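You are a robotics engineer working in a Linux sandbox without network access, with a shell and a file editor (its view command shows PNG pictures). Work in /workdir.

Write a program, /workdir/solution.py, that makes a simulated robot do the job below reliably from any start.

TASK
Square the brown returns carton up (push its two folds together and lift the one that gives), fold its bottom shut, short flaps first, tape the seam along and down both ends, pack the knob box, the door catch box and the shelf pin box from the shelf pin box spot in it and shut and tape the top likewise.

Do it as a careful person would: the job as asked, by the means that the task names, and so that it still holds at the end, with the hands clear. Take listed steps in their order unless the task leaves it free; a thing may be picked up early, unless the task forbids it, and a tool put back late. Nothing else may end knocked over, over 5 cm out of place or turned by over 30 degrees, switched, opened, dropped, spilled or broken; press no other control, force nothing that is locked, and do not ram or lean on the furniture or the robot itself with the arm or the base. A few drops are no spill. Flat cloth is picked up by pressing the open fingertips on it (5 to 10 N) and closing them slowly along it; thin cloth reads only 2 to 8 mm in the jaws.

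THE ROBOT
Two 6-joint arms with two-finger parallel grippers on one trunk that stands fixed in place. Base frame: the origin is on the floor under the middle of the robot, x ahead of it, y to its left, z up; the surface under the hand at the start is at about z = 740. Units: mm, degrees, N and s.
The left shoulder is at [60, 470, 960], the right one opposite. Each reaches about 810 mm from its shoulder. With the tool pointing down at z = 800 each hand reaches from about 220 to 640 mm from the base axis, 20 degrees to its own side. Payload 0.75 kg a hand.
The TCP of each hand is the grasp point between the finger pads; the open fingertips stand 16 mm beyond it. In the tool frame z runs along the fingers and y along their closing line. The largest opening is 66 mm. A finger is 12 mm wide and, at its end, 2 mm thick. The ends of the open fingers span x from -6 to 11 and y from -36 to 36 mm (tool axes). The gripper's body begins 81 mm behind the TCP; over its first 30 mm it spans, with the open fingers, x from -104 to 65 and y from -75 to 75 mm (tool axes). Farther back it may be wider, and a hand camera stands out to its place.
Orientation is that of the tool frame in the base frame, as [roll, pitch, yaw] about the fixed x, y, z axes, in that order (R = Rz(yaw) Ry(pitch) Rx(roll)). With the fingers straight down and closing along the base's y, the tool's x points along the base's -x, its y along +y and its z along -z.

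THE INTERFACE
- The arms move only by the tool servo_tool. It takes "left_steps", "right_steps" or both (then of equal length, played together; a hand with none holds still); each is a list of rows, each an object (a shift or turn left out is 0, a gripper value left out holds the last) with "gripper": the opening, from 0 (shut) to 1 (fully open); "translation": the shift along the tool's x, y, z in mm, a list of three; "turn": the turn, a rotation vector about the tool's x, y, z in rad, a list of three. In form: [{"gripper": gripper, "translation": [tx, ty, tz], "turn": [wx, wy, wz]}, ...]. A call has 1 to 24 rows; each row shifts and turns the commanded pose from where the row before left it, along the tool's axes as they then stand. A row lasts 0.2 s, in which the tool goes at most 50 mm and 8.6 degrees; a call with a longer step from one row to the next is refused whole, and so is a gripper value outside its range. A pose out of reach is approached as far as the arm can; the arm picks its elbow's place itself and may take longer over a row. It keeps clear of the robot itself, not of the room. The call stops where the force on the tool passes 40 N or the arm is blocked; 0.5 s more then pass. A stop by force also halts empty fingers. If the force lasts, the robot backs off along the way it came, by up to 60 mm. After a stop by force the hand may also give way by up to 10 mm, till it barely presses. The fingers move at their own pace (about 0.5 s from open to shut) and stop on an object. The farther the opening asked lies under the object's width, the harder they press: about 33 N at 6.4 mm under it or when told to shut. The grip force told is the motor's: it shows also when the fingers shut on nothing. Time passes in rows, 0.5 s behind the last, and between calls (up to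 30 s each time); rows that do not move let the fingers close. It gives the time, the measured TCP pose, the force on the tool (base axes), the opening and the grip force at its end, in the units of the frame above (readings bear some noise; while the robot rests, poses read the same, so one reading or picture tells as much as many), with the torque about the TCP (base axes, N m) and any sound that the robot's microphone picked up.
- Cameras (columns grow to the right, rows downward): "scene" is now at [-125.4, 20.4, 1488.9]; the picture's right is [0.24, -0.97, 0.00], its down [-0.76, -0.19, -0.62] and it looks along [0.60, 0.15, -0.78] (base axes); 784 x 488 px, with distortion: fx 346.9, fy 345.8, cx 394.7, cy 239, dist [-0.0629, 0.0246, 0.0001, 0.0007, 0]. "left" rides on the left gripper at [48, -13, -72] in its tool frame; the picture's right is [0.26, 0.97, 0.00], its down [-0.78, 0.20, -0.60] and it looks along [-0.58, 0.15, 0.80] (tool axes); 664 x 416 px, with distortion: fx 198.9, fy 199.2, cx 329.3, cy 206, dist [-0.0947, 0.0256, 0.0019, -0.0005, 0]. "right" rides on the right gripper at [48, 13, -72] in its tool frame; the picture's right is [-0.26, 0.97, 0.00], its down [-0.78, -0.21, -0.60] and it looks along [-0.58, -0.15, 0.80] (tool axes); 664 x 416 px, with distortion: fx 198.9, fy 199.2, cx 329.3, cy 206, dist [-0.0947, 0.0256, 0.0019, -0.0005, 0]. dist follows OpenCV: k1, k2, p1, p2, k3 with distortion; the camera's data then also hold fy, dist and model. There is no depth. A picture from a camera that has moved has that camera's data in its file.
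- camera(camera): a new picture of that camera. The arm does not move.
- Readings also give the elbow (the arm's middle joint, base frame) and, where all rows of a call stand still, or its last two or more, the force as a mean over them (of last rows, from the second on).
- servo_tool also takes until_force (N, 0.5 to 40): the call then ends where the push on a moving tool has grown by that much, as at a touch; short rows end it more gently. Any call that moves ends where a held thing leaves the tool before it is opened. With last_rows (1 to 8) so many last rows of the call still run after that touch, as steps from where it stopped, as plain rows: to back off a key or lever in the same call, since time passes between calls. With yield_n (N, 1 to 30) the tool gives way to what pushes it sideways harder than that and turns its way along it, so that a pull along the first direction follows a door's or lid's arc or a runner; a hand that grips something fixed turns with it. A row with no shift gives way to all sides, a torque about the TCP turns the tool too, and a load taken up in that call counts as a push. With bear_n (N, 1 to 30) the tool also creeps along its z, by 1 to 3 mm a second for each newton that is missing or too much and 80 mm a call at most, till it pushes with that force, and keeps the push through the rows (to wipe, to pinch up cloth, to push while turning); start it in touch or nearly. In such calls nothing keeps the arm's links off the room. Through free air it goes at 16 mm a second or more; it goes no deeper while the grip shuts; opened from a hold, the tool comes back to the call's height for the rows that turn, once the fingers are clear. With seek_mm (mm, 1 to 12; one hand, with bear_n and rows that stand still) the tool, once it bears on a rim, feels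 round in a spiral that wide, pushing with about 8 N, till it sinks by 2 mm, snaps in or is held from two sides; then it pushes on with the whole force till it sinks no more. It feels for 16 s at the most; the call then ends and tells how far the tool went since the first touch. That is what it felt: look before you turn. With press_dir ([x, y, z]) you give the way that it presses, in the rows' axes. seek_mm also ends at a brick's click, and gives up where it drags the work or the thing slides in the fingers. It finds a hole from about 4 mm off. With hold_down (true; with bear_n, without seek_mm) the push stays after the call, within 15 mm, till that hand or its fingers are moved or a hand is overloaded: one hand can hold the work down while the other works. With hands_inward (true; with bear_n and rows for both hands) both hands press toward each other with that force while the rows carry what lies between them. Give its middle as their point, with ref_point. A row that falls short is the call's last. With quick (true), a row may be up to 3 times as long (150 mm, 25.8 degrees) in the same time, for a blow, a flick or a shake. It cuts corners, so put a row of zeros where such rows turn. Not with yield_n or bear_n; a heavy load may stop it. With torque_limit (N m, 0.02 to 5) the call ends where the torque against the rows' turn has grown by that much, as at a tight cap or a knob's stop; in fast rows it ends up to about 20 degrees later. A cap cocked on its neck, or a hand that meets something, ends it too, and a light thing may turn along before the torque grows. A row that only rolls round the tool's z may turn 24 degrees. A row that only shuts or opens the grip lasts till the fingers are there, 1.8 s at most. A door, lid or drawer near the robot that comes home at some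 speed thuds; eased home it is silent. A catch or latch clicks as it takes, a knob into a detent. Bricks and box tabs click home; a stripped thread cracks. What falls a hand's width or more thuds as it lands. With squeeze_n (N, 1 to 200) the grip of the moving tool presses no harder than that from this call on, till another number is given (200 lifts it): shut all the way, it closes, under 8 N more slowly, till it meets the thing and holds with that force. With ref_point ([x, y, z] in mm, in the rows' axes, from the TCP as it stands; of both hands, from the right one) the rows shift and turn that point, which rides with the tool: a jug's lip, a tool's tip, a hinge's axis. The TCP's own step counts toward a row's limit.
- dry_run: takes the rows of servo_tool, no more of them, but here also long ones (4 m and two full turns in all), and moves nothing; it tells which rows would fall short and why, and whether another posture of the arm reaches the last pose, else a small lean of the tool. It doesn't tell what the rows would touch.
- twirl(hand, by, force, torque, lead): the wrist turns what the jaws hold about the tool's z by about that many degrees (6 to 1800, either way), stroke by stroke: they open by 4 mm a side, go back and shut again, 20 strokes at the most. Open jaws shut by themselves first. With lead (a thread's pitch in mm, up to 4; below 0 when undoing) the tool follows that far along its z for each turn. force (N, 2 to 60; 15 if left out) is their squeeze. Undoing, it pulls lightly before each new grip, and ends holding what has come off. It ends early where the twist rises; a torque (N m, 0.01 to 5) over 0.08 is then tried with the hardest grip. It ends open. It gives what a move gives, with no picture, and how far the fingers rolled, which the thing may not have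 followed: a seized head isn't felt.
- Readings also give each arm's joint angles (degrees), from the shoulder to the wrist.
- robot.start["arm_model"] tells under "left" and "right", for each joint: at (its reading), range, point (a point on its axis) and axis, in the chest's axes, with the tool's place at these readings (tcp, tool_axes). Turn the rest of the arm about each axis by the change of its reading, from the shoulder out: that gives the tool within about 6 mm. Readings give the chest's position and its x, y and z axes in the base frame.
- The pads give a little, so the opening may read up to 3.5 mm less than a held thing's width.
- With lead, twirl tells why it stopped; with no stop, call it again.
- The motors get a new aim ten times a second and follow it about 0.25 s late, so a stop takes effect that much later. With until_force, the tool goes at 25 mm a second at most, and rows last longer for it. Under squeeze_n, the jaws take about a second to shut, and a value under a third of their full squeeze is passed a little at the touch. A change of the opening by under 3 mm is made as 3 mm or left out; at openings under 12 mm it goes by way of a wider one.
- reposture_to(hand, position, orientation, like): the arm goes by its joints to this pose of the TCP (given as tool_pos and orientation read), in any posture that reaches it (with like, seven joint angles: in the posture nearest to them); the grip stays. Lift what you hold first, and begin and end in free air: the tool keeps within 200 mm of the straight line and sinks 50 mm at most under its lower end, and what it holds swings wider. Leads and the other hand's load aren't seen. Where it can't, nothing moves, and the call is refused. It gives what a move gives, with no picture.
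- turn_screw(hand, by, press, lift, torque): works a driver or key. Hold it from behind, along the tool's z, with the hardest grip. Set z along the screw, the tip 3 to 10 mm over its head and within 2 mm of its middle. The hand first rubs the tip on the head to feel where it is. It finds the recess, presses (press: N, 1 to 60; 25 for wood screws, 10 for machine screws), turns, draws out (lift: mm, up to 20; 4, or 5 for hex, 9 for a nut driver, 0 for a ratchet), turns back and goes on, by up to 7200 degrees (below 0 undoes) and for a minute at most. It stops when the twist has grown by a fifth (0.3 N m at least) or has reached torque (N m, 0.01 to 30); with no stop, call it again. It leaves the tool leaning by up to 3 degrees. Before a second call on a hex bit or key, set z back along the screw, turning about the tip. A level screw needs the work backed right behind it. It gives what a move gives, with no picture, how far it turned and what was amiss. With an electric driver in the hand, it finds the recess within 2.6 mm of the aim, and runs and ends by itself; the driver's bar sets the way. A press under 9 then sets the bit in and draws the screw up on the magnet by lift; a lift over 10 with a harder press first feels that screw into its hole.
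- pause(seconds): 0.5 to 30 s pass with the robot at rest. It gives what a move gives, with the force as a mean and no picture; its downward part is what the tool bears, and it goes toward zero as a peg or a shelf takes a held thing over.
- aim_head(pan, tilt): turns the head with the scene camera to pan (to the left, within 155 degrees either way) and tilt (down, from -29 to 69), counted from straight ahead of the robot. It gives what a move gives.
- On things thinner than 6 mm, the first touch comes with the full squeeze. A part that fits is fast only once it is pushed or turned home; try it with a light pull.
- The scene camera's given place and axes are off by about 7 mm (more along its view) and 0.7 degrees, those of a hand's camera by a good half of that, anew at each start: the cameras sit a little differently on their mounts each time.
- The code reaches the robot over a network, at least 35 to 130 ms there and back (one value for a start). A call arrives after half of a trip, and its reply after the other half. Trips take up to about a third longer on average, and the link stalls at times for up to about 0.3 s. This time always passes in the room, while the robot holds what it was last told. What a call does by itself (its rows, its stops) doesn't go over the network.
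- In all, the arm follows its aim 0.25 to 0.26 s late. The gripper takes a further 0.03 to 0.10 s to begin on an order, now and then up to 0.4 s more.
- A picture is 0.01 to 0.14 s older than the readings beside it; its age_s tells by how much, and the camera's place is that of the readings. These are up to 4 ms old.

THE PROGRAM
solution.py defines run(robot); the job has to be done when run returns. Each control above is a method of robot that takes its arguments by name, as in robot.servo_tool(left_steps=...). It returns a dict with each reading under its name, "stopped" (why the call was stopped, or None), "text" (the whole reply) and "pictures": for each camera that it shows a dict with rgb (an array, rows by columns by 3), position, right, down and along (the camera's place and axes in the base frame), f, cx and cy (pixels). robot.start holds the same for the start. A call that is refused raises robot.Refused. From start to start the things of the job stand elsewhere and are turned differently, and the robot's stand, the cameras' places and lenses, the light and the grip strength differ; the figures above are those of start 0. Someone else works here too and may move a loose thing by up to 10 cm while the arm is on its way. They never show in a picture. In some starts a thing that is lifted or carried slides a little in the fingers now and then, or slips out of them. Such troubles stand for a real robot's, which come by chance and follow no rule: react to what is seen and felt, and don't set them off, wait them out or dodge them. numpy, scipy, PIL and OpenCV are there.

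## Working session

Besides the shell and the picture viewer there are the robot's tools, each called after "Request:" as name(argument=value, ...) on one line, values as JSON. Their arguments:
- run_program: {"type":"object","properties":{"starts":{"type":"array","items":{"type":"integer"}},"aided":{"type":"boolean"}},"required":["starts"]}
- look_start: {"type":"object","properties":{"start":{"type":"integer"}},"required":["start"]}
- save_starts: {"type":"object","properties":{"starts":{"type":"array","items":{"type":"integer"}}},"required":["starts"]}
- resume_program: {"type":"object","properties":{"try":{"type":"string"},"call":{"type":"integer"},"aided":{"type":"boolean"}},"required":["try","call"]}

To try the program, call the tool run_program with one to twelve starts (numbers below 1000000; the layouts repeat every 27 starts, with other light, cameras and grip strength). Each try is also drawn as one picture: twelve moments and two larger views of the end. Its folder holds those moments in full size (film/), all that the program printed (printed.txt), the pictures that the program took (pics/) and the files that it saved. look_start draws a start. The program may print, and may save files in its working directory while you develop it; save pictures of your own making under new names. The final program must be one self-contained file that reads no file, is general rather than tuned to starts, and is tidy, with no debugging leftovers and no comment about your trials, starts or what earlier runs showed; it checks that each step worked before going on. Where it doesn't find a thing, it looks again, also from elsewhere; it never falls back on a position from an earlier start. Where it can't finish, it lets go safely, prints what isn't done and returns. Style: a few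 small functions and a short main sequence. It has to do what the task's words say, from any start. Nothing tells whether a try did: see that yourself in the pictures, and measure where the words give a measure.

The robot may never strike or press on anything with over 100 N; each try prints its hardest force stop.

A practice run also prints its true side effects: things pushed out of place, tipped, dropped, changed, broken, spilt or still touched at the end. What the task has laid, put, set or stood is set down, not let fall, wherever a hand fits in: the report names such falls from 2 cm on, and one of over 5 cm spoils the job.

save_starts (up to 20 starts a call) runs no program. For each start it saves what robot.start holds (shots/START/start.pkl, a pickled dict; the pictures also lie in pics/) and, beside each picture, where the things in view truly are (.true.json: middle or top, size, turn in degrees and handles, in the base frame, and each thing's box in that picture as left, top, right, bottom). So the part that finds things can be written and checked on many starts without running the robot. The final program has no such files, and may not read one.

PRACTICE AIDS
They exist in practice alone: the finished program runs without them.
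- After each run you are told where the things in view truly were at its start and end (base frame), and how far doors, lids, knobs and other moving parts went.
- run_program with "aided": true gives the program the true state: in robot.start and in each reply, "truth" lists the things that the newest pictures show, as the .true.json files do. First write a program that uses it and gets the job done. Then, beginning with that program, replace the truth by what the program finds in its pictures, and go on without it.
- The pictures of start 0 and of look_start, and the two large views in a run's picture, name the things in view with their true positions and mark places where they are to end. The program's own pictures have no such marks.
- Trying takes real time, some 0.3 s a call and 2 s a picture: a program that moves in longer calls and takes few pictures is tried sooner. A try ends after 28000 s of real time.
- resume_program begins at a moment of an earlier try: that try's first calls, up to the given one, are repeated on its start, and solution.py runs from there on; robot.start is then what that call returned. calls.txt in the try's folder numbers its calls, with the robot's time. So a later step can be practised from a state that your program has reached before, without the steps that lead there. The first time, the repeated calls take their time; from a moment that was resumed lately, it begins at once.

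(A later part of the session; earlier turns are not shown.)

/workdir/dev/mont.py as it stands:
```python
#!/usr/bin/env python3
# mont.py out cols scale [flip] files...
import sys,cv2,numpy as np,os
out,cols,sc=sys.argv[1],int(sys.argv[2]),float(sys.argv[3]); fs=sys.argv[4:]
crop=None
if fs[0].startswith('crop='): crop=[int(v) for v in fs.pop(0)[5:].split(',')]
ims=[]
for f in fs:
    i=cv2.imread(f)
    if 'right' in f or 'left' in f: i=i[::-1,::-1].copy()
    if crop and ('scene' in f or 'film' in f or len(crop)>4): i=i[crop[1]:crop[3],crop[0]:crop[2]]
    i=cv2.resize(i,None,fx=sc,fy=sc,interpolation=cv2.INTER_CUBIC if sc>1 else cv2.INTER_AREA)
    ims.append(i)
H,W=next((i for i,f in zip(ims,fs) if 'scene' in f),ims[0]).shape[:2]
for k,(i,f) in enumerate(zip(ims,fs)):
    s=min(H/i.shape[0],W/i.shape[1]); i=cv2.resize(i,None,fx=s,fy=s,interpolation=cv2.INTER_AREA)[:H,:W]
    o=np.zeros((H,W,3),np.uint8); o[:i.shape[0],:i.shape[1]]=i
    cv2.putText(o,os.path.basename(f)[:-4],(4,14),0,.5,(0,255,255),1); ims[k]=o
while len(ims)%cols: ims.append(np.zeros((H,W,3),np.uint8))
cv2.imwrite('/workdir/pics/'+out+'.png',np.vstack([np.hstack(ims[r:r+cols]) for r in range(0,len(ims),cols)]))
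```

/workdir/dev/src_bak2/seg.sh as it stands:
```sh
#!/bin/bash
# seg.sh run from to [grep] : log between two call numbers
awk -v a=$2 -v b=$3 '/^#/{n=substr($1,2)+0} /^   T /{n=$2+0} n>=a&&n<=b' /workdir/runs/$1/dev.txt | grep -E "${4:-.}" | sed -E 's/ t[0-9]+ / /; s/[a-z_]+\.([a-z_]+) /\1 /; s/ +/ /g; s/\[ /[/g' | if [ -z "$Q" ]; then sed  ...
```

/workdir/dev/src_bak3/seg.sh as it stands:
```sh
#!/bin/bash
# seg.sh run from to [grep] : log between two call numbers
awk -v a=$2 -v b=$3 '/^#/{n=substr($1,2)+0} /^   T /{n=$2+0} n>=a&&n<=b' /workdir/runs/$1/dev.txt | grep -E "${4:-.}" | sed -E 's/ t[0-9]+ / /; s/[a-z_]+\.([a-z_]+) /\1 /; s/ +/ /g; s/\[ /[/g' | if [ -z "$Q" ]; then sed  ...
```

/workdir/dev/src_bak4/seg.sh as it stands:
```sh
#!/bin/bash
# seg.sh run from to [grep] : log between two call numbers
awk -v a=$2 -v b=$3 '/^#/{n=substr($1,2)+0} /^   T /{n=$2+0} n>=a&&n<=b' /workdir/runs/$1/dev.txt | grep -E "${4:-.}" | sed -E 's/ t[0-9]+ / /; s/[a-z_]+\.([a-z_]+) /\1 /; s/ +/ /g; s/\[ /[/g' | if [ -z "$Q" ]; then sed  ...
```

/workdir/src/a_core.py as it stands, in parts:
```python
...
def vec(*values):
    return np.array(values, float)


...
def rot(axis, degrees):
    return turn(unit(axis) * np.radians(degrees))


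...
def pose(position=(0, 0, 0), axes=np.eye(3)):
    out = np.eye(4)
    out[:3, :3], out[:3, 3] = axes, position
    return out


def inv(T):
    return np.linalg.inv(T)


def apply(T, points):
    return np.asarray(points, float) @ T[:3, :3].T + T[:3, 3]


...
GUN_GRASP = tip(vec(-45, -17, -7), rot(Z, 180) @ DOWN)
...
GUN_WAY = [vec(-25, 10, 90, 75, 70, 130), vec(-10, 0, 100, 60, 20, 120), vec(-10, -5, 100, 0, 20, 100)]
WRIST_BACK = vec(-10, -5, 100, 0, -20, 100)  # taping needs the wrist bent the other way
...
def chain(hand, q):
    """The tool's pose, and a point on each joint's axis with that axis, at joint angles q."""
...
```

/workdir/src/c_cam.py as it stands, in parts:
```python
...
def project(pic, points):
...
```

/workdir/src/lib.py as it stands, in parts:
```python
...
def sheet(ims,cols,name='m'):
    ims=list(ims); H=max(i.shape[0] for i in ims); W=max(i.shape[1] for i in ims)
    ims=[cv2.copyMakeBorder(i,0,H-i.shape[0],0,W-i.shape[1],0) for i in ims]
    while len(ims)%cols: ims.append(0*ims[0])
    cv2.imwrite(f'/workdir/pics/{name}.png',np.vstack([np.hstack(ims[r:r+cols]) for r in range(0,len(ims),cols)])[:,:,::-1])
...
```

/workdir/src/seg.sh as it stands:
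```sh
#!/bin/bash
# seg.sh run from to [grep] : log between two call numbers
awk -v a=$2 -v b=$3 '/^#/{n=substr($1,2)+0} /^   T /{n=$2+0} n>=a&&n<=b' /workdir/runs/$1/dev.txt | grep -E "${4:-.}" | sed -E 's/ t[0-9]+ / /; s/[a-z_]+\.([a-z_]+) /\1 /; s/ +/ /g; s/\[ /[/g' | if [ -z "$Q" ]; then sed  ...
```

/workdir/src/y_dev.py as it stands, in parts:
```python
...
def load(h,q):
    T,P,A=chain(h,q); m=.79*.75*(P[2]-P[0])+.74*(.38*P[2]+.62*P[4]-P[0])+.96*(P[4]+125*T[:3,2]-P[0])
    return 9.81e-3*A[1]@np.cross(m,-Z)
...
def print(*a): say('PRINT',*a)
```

```bash
cd /workdir/src; Q=1 ./seg.sh 061_start31 254 272 '^#.* r |!!|T .*red'; echo; Q=1 ./seg.sh 061_start31 415 432 '^#.* r |!!|T .*red'; echo;  Q=1 ./seg.sh 061_start51 413 424 '^#.* r |!!|T .*red'; python3 - <<'EOF'
import pickle
for run,ns in (('061_start31',(257,258,259,418,419,420)),('061_start51',(419,420,421,423))):
  L=pickle.load(open(f'/workdir/runs/{run}/log.pkl','rb'))
  for n,name,k,r in L:
    if n in ns: print(n,name,round(r['t'],1),r.get('right_grip_width'),r.get('right_gripper_force'),r.get('heard'))
EOF
cat /workdir/runs/061_start31/printed.txt | head
```

```text
#255 put_gun r p[574 -559 1292] e[-3 3 2] a3 F[-10 1 -9] g21.8 q[-11 -6 100 -1 -20 103] L6.0
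#256 anchor r p[565 -561 1151] e[0 -2 -2] a1 F[-3 0 -2] g21.8 q[-11 -5 100 1 20 103] L6.0
#257 put_gun r p[559 -503 1131] e[1 -1 -2] a1 F[-9 5 -7] g21.8 q[-26 10 90 76 70 134] L7.0
#258 put_gun r p[401 -567 996] e[0 0 -2] a1 F[-8 7 -6] g21.8 q[-35 23 87 39 111 139] L7.1
PRINT tape the bottom: stopped in row 10 (right hand): the held thing left the tool; the commanded pose is now the measured one
#264 nudge r p[398 -566 847] e[-2 1 -4] a1 F[6 -5 -5] g0.0 q[-36 38 95 36 93 125] L7.6
#265 nudge r p[402 -567 895] e[1 0 -1] a1 F[-1 1 -6] g0.0 q[-36 32 94 37 99 129] L7.4
#266 nudge r p[402 -569 939] e[1 -2 -2] a0 F[0 0 -5] g0.0 q[-36 28 91 38 104 133] L7.3
#267 nudge r p[402 -568 986] e[1 -1 0] a0 F[-1 1 -5] g0.0 q[-36 24 88 39 110 137] L7.2
#268 nudge r p[403 -566 1030] e[2 1 -1] a0 F[0 -1 -5] g0.0 q[-35 21 84 41 115 142] L7.0
#269 nudge r p[402 -566 1076] e[1 1 0] a0 F[0 0 -5] g0.0 q[-35 20 77 44 121 148] L7.0
#270 rest r p[349 -595 1070] e[7 7 -3] a14 F[7 -4 5] g0.0 q[-26 -18 109 5 74 16] L3.6
#271 rest r p[343 -601 1075] e[1 1 2] a1 F[8 -3 5] g0.0 q[-25 -22 112 1 70 4] L3.3
#272 anchor r p[343 -601 1075] e[1 1 2] a1 F[8 -2 4] g0.0 q[-25 -22 112 1 70 4] L3.3

#415 hover r p[405 -405 869] e[1 0 -1] a0 F[1 0 4] g65.9 q[10 10 117 2 54 174] L5.8
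#417 take_gun r p[400 -405 778] e[-1 1 0] a0 F[2 1 4] g65.9 q[10 22 122 2 37 174] L6.2
#418 stay r p[399 -406 776] e[-3 0 -2] a1 F[0 -1 4] g22.6 q[10 22 122 2 37 174] L6.2
#419 take_gun r p[409 -456 799] e[2 0 1] a1 F[-8 2 1] g21.8 q[-20 41 101 42 83 122] L7.4
PRINT tape the top: stopped in row 6 (right hand): the held thing left the tool; the commanded pose is now the measured one
#429 nudge r p[412 -456 944] e[2 2 -2] a1 F[0 0 -5] g0.0 q[-20 24 97 42 99 137] L6.9
#430 nudge r p[412 -457 989] e[2 1 -2] a0 F[-1 1 -6] g0.0 q[-20 20 94 43 105 141] L6.8
#431 nudge r p[409 -456 1035] e[-1 2 -2] a0 F[0 0 -6] g0.0 q[-20 17 90 44 110 146] L6.6
#432 nudge r p[410 -457 1081] e[0 1 -1] a0 F[0 0 -5] g0.0 q[-20 15 83 47 116 152] L6.6

#413 hover r p[387 -565 869] e[1 1 -1] a0 F[1 0 3] g65.7 q[-16 8 119 -5 52 154] L5.6
#415 take_gun r p[383 -565 778] e[1 0 0] a1 F[2 0 3] g65.7 q[-16 21 124 -5 35 152] L6.1
#416 stay r p[381 -565 775] e[-1 0 -3] a1 F[0 1 3] g21.7 q[-16 21 124 -5 34 152] L6.0
#417 take_gun r p[390 -616 798] e[0 -2 -1] a0 F[-8 8 0] g21.7 q[-40 47 89 26 92 116] L8.0
#418 take_gun r p[390 -616 996] e[0 -3 -3] a1 F[0 2 -10] g21.7 q[-40 26 82 30 114 132] L7.4
#420 take_gun r p[567 -558 1154] e[1 1 1] a2 F[10 -1 -1] g21.7 q[-9 -5 100 -4 19 97] L6.0
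#421 anchor r p[579 -558 1288] e[2 3 -2] a2 F[10 0 -2] g21.7 q[-9 -5 100 -5 -21 97] L6.1
 T 422 car[473,-31,792]-51/90 red[597,-532,1274]79/105 kno[440,-61,766]-53/0 doo[381,-110,762]129/0 she[430,-76,802]39/0 bt=90 ft=90 lt=91
PRINT tape the top: stopped in row 9 (right hand): the held thing left the tool; the commanded pose is now the measured one
257 servo_tool 615.9 21.8 27.1 None
258 servo_tool 618.5 21.8 27.1 None
418 servo_tool 1154.6 22.6 26.8 None
419 servo_tool 1158.5 21.8 27.0 None
419 servo_tool 1158.6 21.7 33.1 None
420 servo_tool 1160.0 21.7 32.9 None
421 reposture_to 1161.6 21.7 32.9 None
```

```bash
cd /workdir/runs; for d in 061_start51 061_start31 061_start33; do grep -A1 "take_gun.anchor" $d/dev.txt | grep -oE "p\[[-0-9 ]*\]|red\[[^ ]*" | tr '\n' ' '; echo; done; cd ../src; python3 - <<'EOF'
import pickle,numpy as np
for run,ns in (('061_start31',(259,420)),('061_start51',(423,))):
  for l in open(f'/workdir/runs/{run}/calls.txt'):
    w=l.split()
    if w and w[0].isdigit() and any(int(w[0]) in (n-1,n) for n in ns): print(run,l.strip()[:200])
EOF
grep -E "^   T .*red" /workdir/runs/061_start31/dev.txt | awk '$2>=259 && $2<=445' | grep -oE "T [0-9]+|red[^ ]*" | tr '\n' ' ' | cut -c1-600; cd /workdir/runs; python3 /workdir/dev/mont.py m 2 2 crop=400,130,784,400 061_start51/p422*scene.png 061_start51/p433*scene.png 055_start4/p28[0-2]*scene.png
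```

```text
p[579 -558 1284] red[593,-529,1270]80/105 p[579 -558 1288] red[597,-532,1274]79/105 
p[579 -558 1286] red[595,-514,1273]81/105 p[579 -560 1284] red[596,-513,1273]80/104 
p[579 -559 1288] red[604,-515,1283]82/105 p[579 -559 1287] red[605,-515,1282]82/105 
061_start31 258 618.5 s servo_tool
061_start31 259 621.7 s servo_tool
061_start31 419 1158.5 s servo_tool
061_start31 420 1160.8 s servo_tool
061_start51 422 1161.6 s camera
061_start51 423 1168.9 s servo_tool
T 273 red[445,-423,769]-39/0 T 287 red[445,-423,769]-39/0 T 295 red[445,-423,769]-39/0 T 307 red[445,-423,769]-39/0 T 317 red[445,-423,769]-39/0 T 385 red[445,-423,769]-39/0 T 397 red[445,-423,769]-39/0 T 407 red[445,-423,769]-39/0 T 436 red[384,-398,769]20/0 [ WARN:0@0.034] global loadsave.cpp:275 findDecoder imread_('055_start4/p28[0-2]*scene.png'): can't open/read file: check file path/integrity
Traceback (most recent call last):
  File "/workdir/dev/mont.py", line 11, in <module>
    if crop and ('scene' in f or 'film' in f or len(crop)>4): i=i[crop[1]:crop[3],crop[0]:crop[2]]
                                                                ~^^^^^^^^^^^^^^^^^^^^^^^^^^^^^^^^^
TypeError: 'NoneType' object is not subscriptable
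```

View /workdir/pics/m.png

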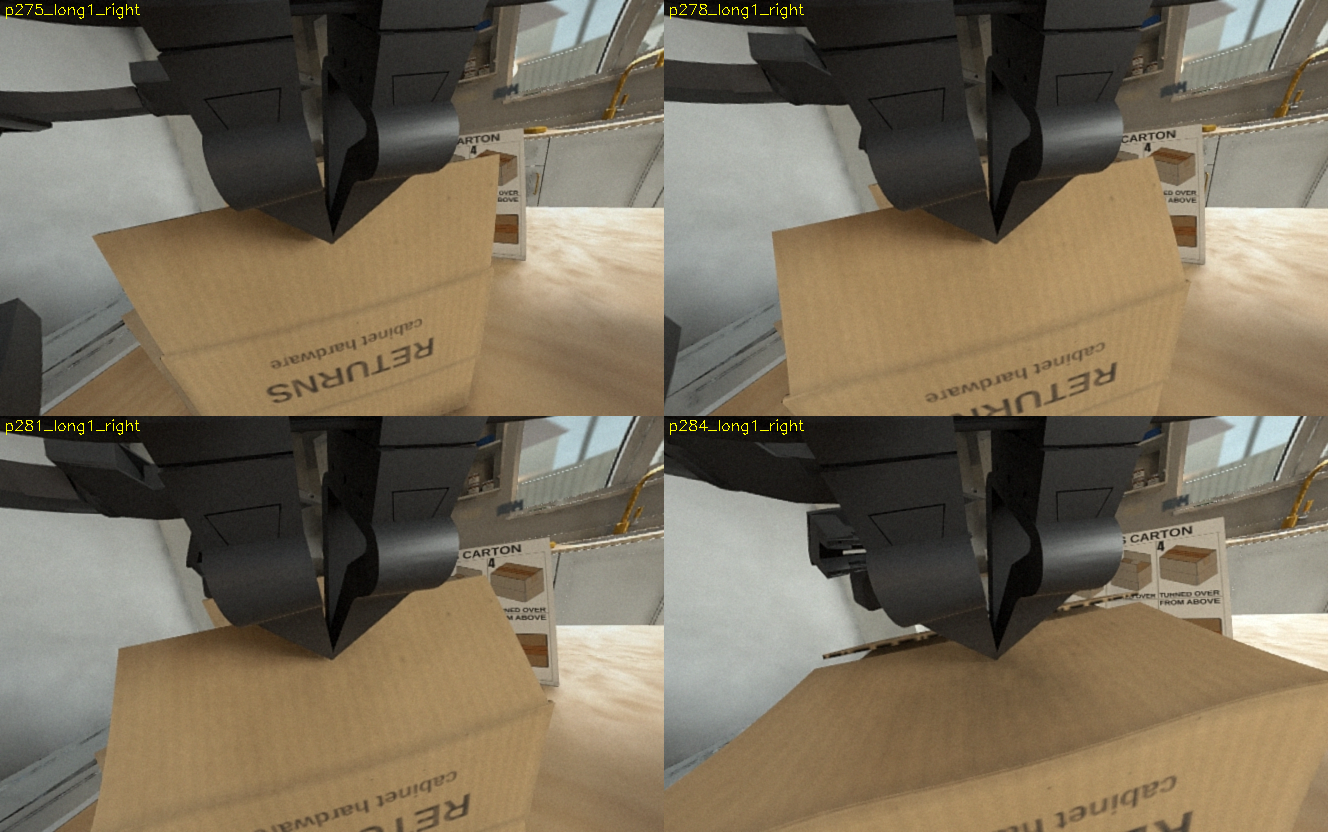

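```bash
cd /workdir/runs; python3 /workdir/dev/mont.py m 2 2 crop=400,60,784,330 061_start51/p422*scene.png 061_start51/p433*scene.png $(ls 055_start4/p28*scene.png | head -1) 061_start31/p273*scene.png; for d in 05[4-9]_* 061*; do echo -n "$d "; grep -E "fit .*gun_in_hand" $d/dev.txt | awk 'NR%4==1' | grep -oE "d[0-9]+/[0-9]+" | tr '\n' ' '; echo; done
```

```text
054_start0 d6/3 
054_start15 d11/6 
054_start2 
054_start26 d6/2 
054_start5 d3/2 
054_start7 d2/2 
055_start1 d5/5 d6/2 d6/1 d4/3 d7/2 d3/3 
055_start15 d3/3 d4/3 d2/4 d7/1 d13/5 d8/1 d3/2 d8/8 d3/2 
055_start2 d5/2 d5/2 d5/1 d3/2 d3/3 d2/1 
055_start3 d3/2 d4/1 d4/2 d5/2 d5/4 d3/3 
055_start4 d6/1 d7/3 d7/2 
055_start6 d3/1 d5/4 d2/2 d3/1 d8/8 d5/0 d2/3 d6/3 d9/3 
056_start10 d5/4 d5/3 d4/2 d4/2 d5/3 d3/4 
056_start11 d10/7 d7/8 d6/8 d3/2 d6/6 d3/1 
056_start12 d6/2 d12/6 d7/0 d5/12 d5/15 d2/11 
056_start13 d5/2 d6/2 d5/2 d5/1 d4/1 d6/2 
056_start8 d7/2 d10/3 d6/3 d5/2 d14/4 d4/2 
056_start9 d6/3 d8/7 d4/1 d4/3 d5/3 d2/3 
057_start14 d7/0 d7/0 d5/3 d4/1 d5/2 d16/1 
057_start16 
057_start17 d7/4 d10/3 d6/2 d10/4 d13/2 d11/4 
057_start18 d5/3 d7/2 d5/1 d4/2 d6/2 d4/1 d5/2 d7/2 d4/1 
057_start19 d4/2 d5/1 d11/2 d4/2 d6/1 d3/4 
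057_start20 d7/1 d10/6 d8/1 d7/1 d10/5 d6/1 
058_start16 
059_start16 d2/2 d9/5 d2/1 d1/3 d7/6 d2/2 
059_start21 d7/1 d7/1 d7/1 d2/4 d4/4 d2/4 
059_start22 
059_start23 d2/1 d4/2 d2/3 d3/2 d7/2 d4/3 
059_start24 
059_start25 d5/1 d9/4 d5/1 d5/1 d11/6 d6/0 
061_start27 d7/1 d8/1 d8/1 d7/2 d8/0 d7/1 
061_start31 d5/2 d6/2 d7/5 d5/2 d6/1 d6/2 
061_start32 d4/3 d6/2 d3/2 d5/2 d6/2 d5/1 
061_start33 d4/1 d4/1 d2/1 d3/1 d4/1 d4/0 
061_start49 d4/2 d7/6 d3/1 d4/1 d7/6 d4/2 
061_start51 d9/1 d10/2 d10/2 
```

View /workdir/pics/m.png

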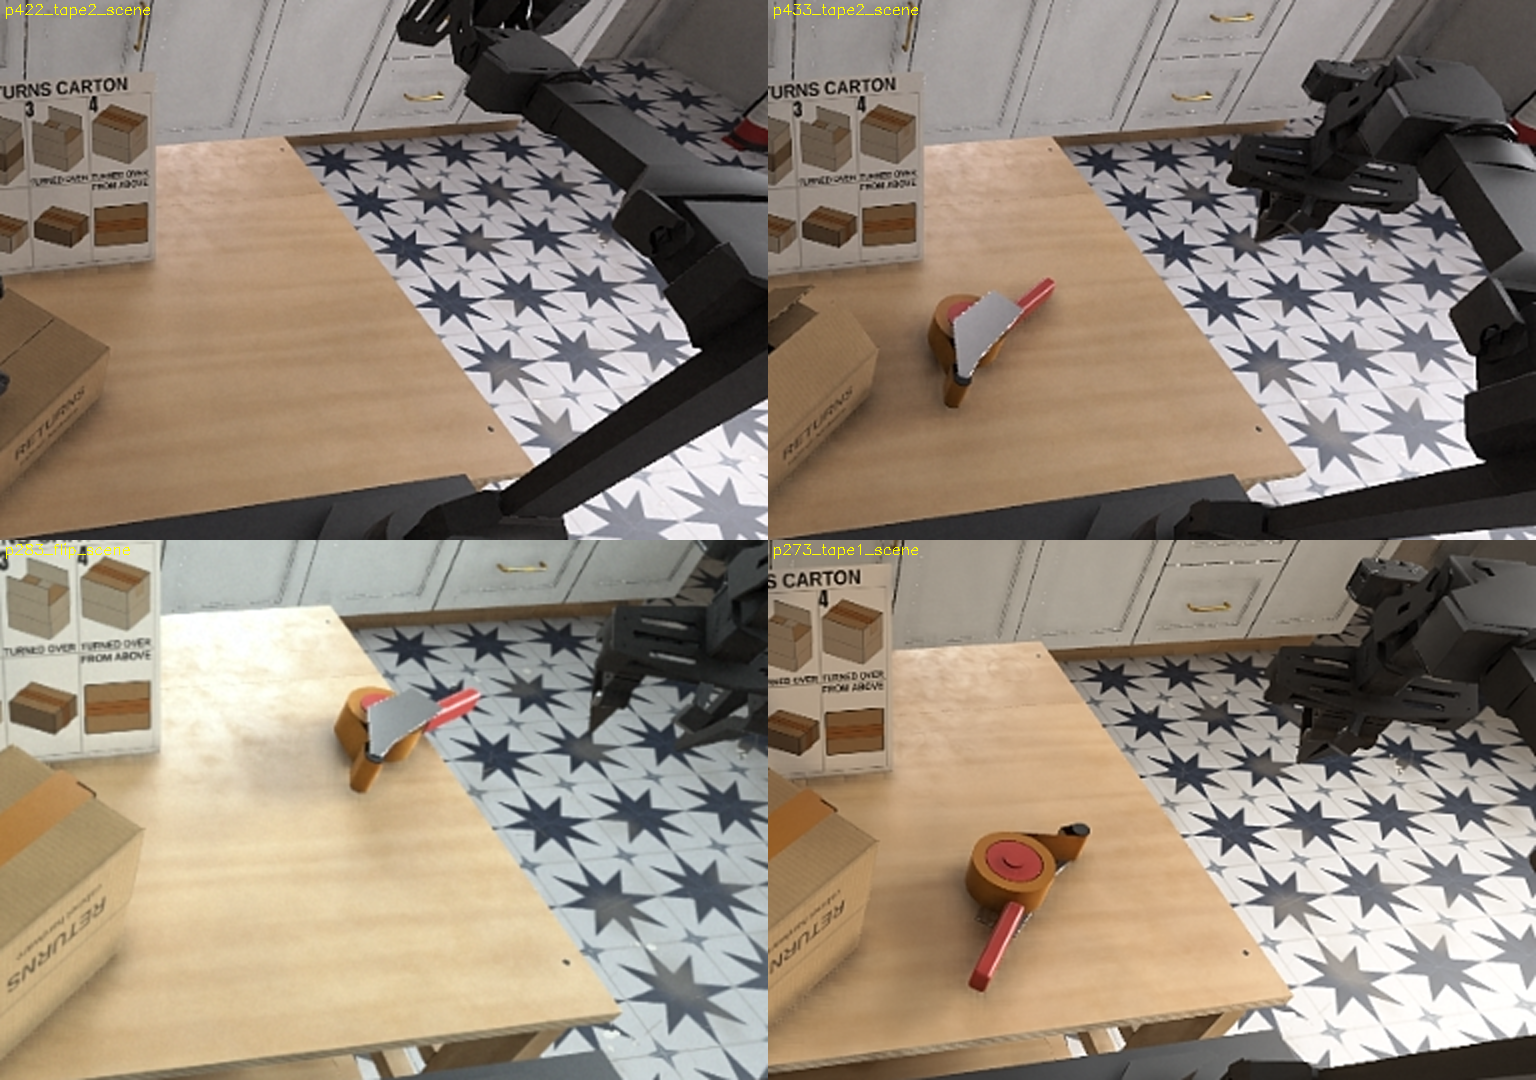

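```bash
cd /workdir/src; Q=1 ./seg.sh 061_start33 176 256 '^#.* r ' | sed -E 's/ e\[.*g[0-9.]+//' | awk 'NR<=12||NR==17||NR>=21'; echo;  Q=1 ./seg.sh 061_start33 412 476 '^#.* r ' | sed -E 's/ e\[.*g[0-9.]+//' | awk 'NR<=5||NR>=20'
```

```text
#178 hover r p[392 -478 869] q[-1 6 120 -2 51 162] L5.5
#180 take_gun r p[393 -483 777] q[-2 20 124 -1 34 161] L6.1
#181 stay r p[392 -483 776] q[-2 20 124 -1 34 161] L6.1
#182 take_gun r p[411 -531 798] q[-27 45 91 31 89 122] L7.9
#183 take_gun r p[412 -532 995] q[-27 25 84 34 112 139] L7.3
#185 take_gun r p[567 -560 1152] q[-10 -5 99 -2 19 104] L6.0
#186 anchor r p[579 -559 1288] q[-9 -5 100 -2 -21 103] L6.0
#188 tape_seam r p[586 -311 1115] q[6 8 107 -58 -44 83] L7.0
#190 roll r p[599 -327 1072] q[3 14 108 -57 -49 88] L7.4
#192 roll r p[617 -348 953] q[0 32 107 -50 -61 93] L8.3
#194 roll r p[602 -326 948] q[2 31 111 -48 -62 91] L8.1
#196 roll r p[607 -330 968] q[2 28 109 -51 -60 103] L8.1
#207 roll r p[470 -168 1144] q[35 -5 117 -14 -23 6] L5.8
#219 roll r p[327 9 1130] q[73 7 106 58 -41 -62] L6.9
#222 roll r p[312 26 1129] q[76 9 103 62 -43 -68] L7.2
#224 roll r p[282 62 1128] q[81 14 96 68 -47 -85] L7.7
#226 roll r p[232 123 1081] q[89 28 84 72 -54 -108] L8.9
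#229 roll r p[200 163 1006] q[92 41 77 69 -59 -126] L9.8
#231 roll r p[215 152 998] q[91 40 80 67 -59 -125] L9.7
#233 roll r p[231 135 984] q[89 39 85 65 -59 -111] L9.5
#235 roll r p[233 126 1020] q[88 33 88 65 -57 -99] L9.2
#237 roll r p[216 144 1059] q[90 32 80 71 -56 -88] L9.3
#239 roll r p[225 134 1162] q[89 25 73 82 -52 -111] L8.9
#245 put_gun r p[576 -558 1291] q[-9 -6 100 -3 -21 104] L6.0
#246 anchor r p[566 -560 1152] q[-10 -5 100 -2 18 103] L6.0
#247 put_gun r p[558 -503 1131] q[-24 10 90 73 68 134] L7.0
#248 put_gun r p[413 -529 995] q[-27 25 84 35 112 139] L7.3
#249 put_gun r p[409 -530 801] q[-27 45 91 31 90 123] L7.9
#250 put_gun r p[393 -482 777] q[-1 20 124 -2 34 162] L6.1
#251 stay r p[393 -482 777] q[-1 20 124 -2 34 162] L6.0
#252 rest r p[342 -603 1076] q[-25 -22 111 -2 69 5] L3.3
#255 look_from r p[563 -220 944] q[10 39 71 58 72 128] L9.3

#412 take_gun r p[567 -559 1152] q[-9 -5 100 -2 18 104] L6.0
#413 anchor r p[579 -559 1287] q[-9 -5 100 -2 -21 103] L6.0
#415 tape_seam r p[583 -297 1089] q[7 11 109 -54 -46 77] L7.2
#417 roll r p[597 -316 989] q[4 24 111 -48 -58 74] L7.8
#419 roll r p[615 -335 871] q[1 44 105 -47 -68 85] L8.7
#456 roll r p[186 162 920] q[94 50 78 64 -63 -116] L10.0
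#458 roll r p[203 150 914] q[92 49 81 62 -63 -115] L9.9
#460 roll r p[216 136 905] q[90 48 85 60 -64 -101] L9.7
#462 roll r p[220 125 936] q[90 42 90 59 -62 -87] L9.4
#464 roll r p[202 144 977] q[92 40 84 65 -59 -75] L9.5
#466 roll r p[211 137 1161] q[91 25 73 83 -51 -112] L8.9
#472 put_gun r p[574 -559 1292] q[-9 -6 100 -2 -21 103] L5.9
#473 anchor r p[566 -560 1151] q[-10 -5 100 -1 18 103] L6.0
#474 put_gun r p[559 -503 1132] q[-24 10 90 73 68 135] L7.0
#475 put_gun r p[415 -527 997] q[-26 25 83 35 112 139] L7.3
#476 put_gun r p[411 -528 801] q[-26 45 91 31 90 123] L7.9
```

```bash
cd /workdir/src; cat > gp.py <<'EOF'
from lib import *
PTS=np.array([(-156,-17,17),(-156,-17,-17),(153,-50,29),(153,-50,-29),(141,-62,-29),(141,-62,29)]+[(36+54*np.cos(a),8+54*np.sin(a),z) for a in np.arange(0,6.3,.5) for z in(-29,25)])
def info(q):
    T=chain('right',q)[0]; G=T@inv(GUN_GRASP); P=apply(G,PTS); tw=np.cross(apply(G,(30,0,0))-T[:3,3],-Z)@T[:3,1]/75
    return f"q{q.round().astype(int)} gun{G[:3,3].round().astype(int)} x{G[:3,0].round(1)} z{G[:3,2].round(1)} yz{G[2,1]:.1f} low{P[:,2].min()-740:.0f} xmax{P[:,0].max():.0f} tw{tw:.2f}"
def show(W,n=2):
    for a,b in zip(W,W[1:]):
        for s in np.arange(n)/n: print(info(a+s*(b-a)))
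    print(info(W[-1]))
if __name__=='__main__':
    show([vec(-27,45,91,31,89,122),vec(-27,25,84,34,112,139),*GUN_WAY,WRIST_BACK,vec(6,8,107,-58,-44,83),vec(0,32,107,-50,-61,93)])
    print()
    show([vec(89,25,73,82,-52,-111),vec(50,-10,100,0,-20,-10),WRIST_BACK],3)
EOF
./py gp.py
```

```text
q[-27  45  91  31  89 122] gun[ 450 -501  797] x[ 0.9  0.3 -0.1] z[ 0.3 -0.7  0.6] yz0.8 low-19 xmax610 tw-0.62
q[-27  35  88  32 100 130] gun[ 463 -506  895] x[ 0.9  0.3 -0.1] z[ 0.3 -0.7  0.6] yz0.8 low76 xmax623 tw-0.61
q[-27  25  84  34 112 139] gun[ 453 -503  991] x[ 0.9  0.3 -0.1] z[ 0.3 -0.7  0.6] yz0.8 low170 xmax612 tw-0.61
q[-26  18  87  54  91 134] gun[ 535 -483 1067] x[0.9 0.  0.4] z[-0.2 -0.8  0.6] yz0.7 low246 xmax699 tw-0.62
q[-25  10  90  75  70 130] gun[ 588 -500 1174] x[ 0.7 -0.3  0.7] z[-0.7 -0.7  0.3] yz0.7 low311 xmax727 tw-0.39
q[-18   5  95  68  45 125] gun[ 613 -491 1166] x[ 0.5 -0.2  0.8] z[-0.8 -0.4  0.4] yz0.4 low283 xmax729 tw-0.50
q[-10   0 100  60  20 120] gun[ 618 -488 1184] x[ 0.3 -0.   0.9] z[-0.9 -0.1  0.3] yz0.1 low291 xmax703 tw-0.45
q[-10  -2 100  30  20 110] gun[ 599 -485 1161] x[0.3 0.6 0.7] z[-0.9 -0.   0.4] yz-0.5 low310 xmax688 tw-0.51
q[-10  -5 100   0  20 100] gun[ 578 -511 1142] x[0.2 1.  0.2] z[-0.9  0.2  0.4] yz-0.9 low341 xmax662 tw-0.45
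q[-10  -5 100   0   0 100] gun[ 600 -515 1211] x[0.2 1.  0.2] z[-1.   0.2  0.1] yz-1.0 low415 xmax659 tw-0.11
q[-10  -5 100   0 -20 100] gun[ 596 -515 1284] x[0.1 1.  0.2] z[-1.   0.2 -0.3] yz-1.0 low485 xmax647 tw0.25
q[ -2   2 104 -29 -32  92] gun[ 615 -401 1193] x[-0.1  0.9 -0.4] z[-0.9 -0.2 -0.2] yz-0.9 low372 xmax658 tw0.29
q[  6   8 107 -58 -44  83] gun[ 579 -282 1079] x[-0.3  0.4 -0.8] z[-0.7 -0.7 -0. ] yz-0.5 low237 xmax635 tw0.13
q[  3  20 107 -54 -52  88] gun[ 595 -290  998] x[-0.5  0.5 -0.7] z[-0.7 -0.7 -0. ] yz-0.7 low175 xmax677 tw0.09
q[  0  32 107 -50 -61  93] gun[ 598 -305  920] x[-0.6  0.7 -0.5] z[-0.7 -0.7 -0. ] yz-0.9 low103 xmax699 tw0.06

q[  89   25   73   82  -52 -111] gun[ 258  104 1139] x[ 0.3 -0.4 -0.8] z[-0.8 -0.6 -0. ] yz0.5 low242 xmax330 tw0.13
q[ 76  13  82  55 -41 -77] gun[ 341   59 1238] x[ 0.4 -0.  -0.9] z[-0.7 -0.6 -0.3] yz0.3 low336 xmax420 tw0.43
q[ 63   2  91  27 -31 -44] gun[ 386   -6 1292] x[ 0.4  0.1 -0.9] z[-0.6 -0.7 -0.4] yz0.2 low394 xmax468 tw0.53
q[ 50 -10 100   0 -20 -10] gun[ 412  -90 1296] x[ 0.3  0.1 -0.9] z[-0.6 -0.7 -0.3] yz0.2 low397 xmax490 tw0.46
q[ 30  -8 100   0 -20  27] gun[ 515 -200 1275] x[ 0.   0.5 -0.8] z[-0.8 -0.5 -0.3] yz-0.4 low418 xmax575 tw0.42
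q[ 10  -7 100   0 -20  63] gun[ 580 -343 1273] x[-0.   0.9 -0.4] z[-0.9 -0.2 -0.3] yz-0.9 low452 xmax627 tw0.35
q[-10  -5 100   0 -20 100] gun[ 596 -515 1284] x[0.1 1.  0.2] z[-1.   0.2 -0.3] yz-1.0 low485 xmax647 tw0.25
```

```bash
cd /workdir/src; cat > t1.py <<'EOF'
from lib import *
ims=[]
for run,pat in (('061_start51','p433'),('055_start4','p283')):
    p=load(run,pat)[0]; t=p['truth']['red tape gun']; print(t)
    c=np.array(t['centre']); G=pose(c,rot(Z,t['yaw'])@rot(X,180))
    for z in (-30,-17):
        g=np.stack(np.meshgrid(np.arange(-180,180,.5),np.arange(-90,90,.5),[z]),-1)[:,:,0]
        im=cv2.remap(p['rgb'],project(p,apply(G,g)).astype(np.float32),None,cv2.INTER_CUBIC)
        for x in range(-160,180,40): cv2.line(im,(2*(x+180),0),(2*(x+180),360),(0,0,255) if x else (0,255,0),1)
        for y in range(-80,90,40): cv2.line(im,(0,2*(y+90)),(720,2*(y+90)),(0,0,255) if y else (0,255,0),1)
        ims.append(im)
sheet(ims,2)
EOF
./py t1.py
```

```text
{'name': 'red tape gun', 'centre': [507.0, -440.0, 767.0], 'size': [307.0, 125.0, 58.0], 'yaw': 124.0, 'tilt': 176, 'foot_top_z': [727.0, 808.0], 'handles': [[545.0, -527.0, 761.0]]}Traceback (most recent call last):
  File "/workdir/src/t1.py", line 4, in <module>
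    p=load(run,pat)[0]; t=p['truth']['red tape gun']; print(t)
                          ~~~~~~~~~~^^^^^^^^^^^^^^^^
KeyError: 'red tape gun'
```

View /workdir/pics/m.png

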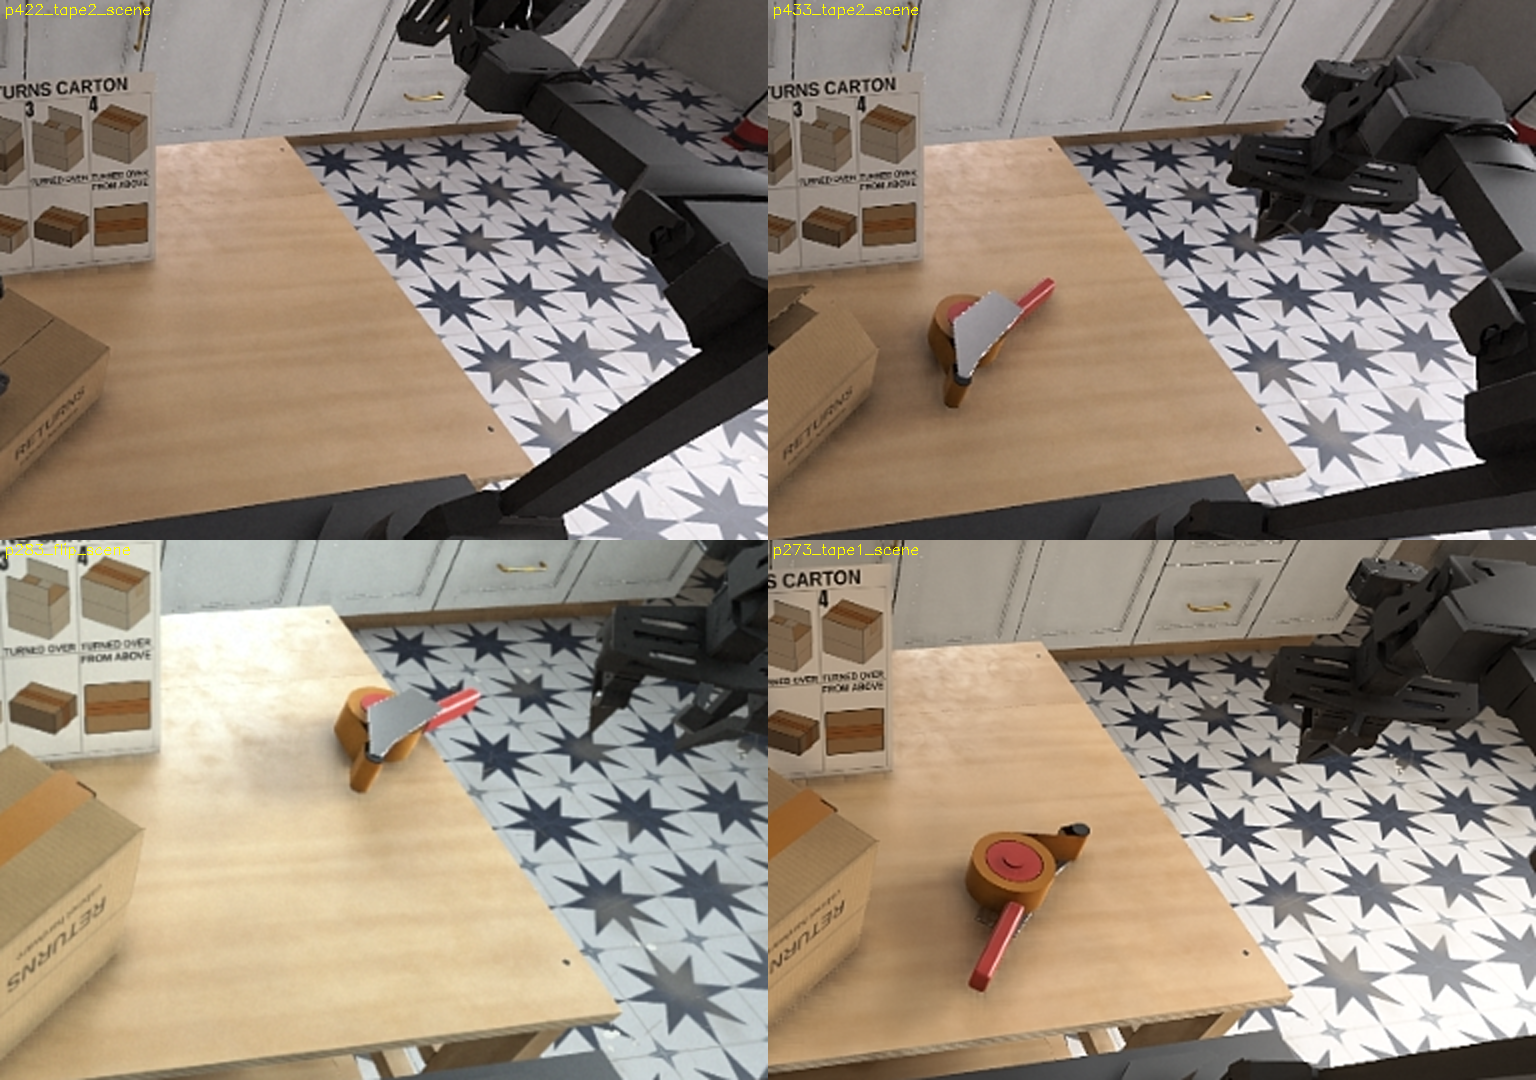

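```bash
cd /workdir/src; cat > t1.py <<'EOF'
from lib import *
ims=[]
P=[p for p in load('061_start51','tape2_scene') if p['n']>432 and 'red tape gun' in p['truth']]
print([(p['n'],p['why'][-9:]) for p in P][:9])
for p in P[0],[p for p in P if p['n'] in (440,441,442)][0]:
    t=p['truth']['red tape gun']
    c=np.array(t['centre']); G=pose(c,rot(Z,t['yaw'])@rot(Y,-3)@rot(X,182))
    for z in (-30,):
        g=np.stack(np.meshgrid(np.arange(-180,180,.5),np.arange(-90,90,.5),[z]),-1)[:,:,0]
        im=cv2.remap(p['rgb'],project(p,apply(G,g)).astype(np.float32),None,cv2.INTER_CUBIC)
        for x in range(-160,180,40): cv2.line(im,(2*(x+180),0),(2*(x+180),360),(0,0,255) if x else (0,255,0),1)
        for y in range(-80,90,40): cv2.line(im,(0,2*(y+90)),(720,2*(y+90)),(0,0,255) if y else (0,255,0),1)
        ims.append(im)
sheet(ims,2)
EOF
./py t1.py && grep "find_gun" /workdir/runs/061_start51/dev.txt | head -4
```

```text
[(433, 'nd_carton'), (434, '.is_taped'), (435, 'nd_carton'), (436, '.find_gun'), (438, '.find_gun'), (441, '.find_gun'), (449, 'nd_carton'), (450, '.is_taped'), (451, 'nd_carton')]
   fit tape_seam.find_gun [ 426 -542  769] 11.1 [] d82/1 s396 q1.84
   fit tape_seam.find_gun [ 431 -541  769] 8.9 [] d80/1 s383 q1.81
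   fit tape_seam.find_gun [ 555 -488  769] -42.1 [] d43/52 s-13 q0.50
   fit tape_seam.find_gun [ 570 -533  769] -49.7 [] d20/60 s8 q0.58
```

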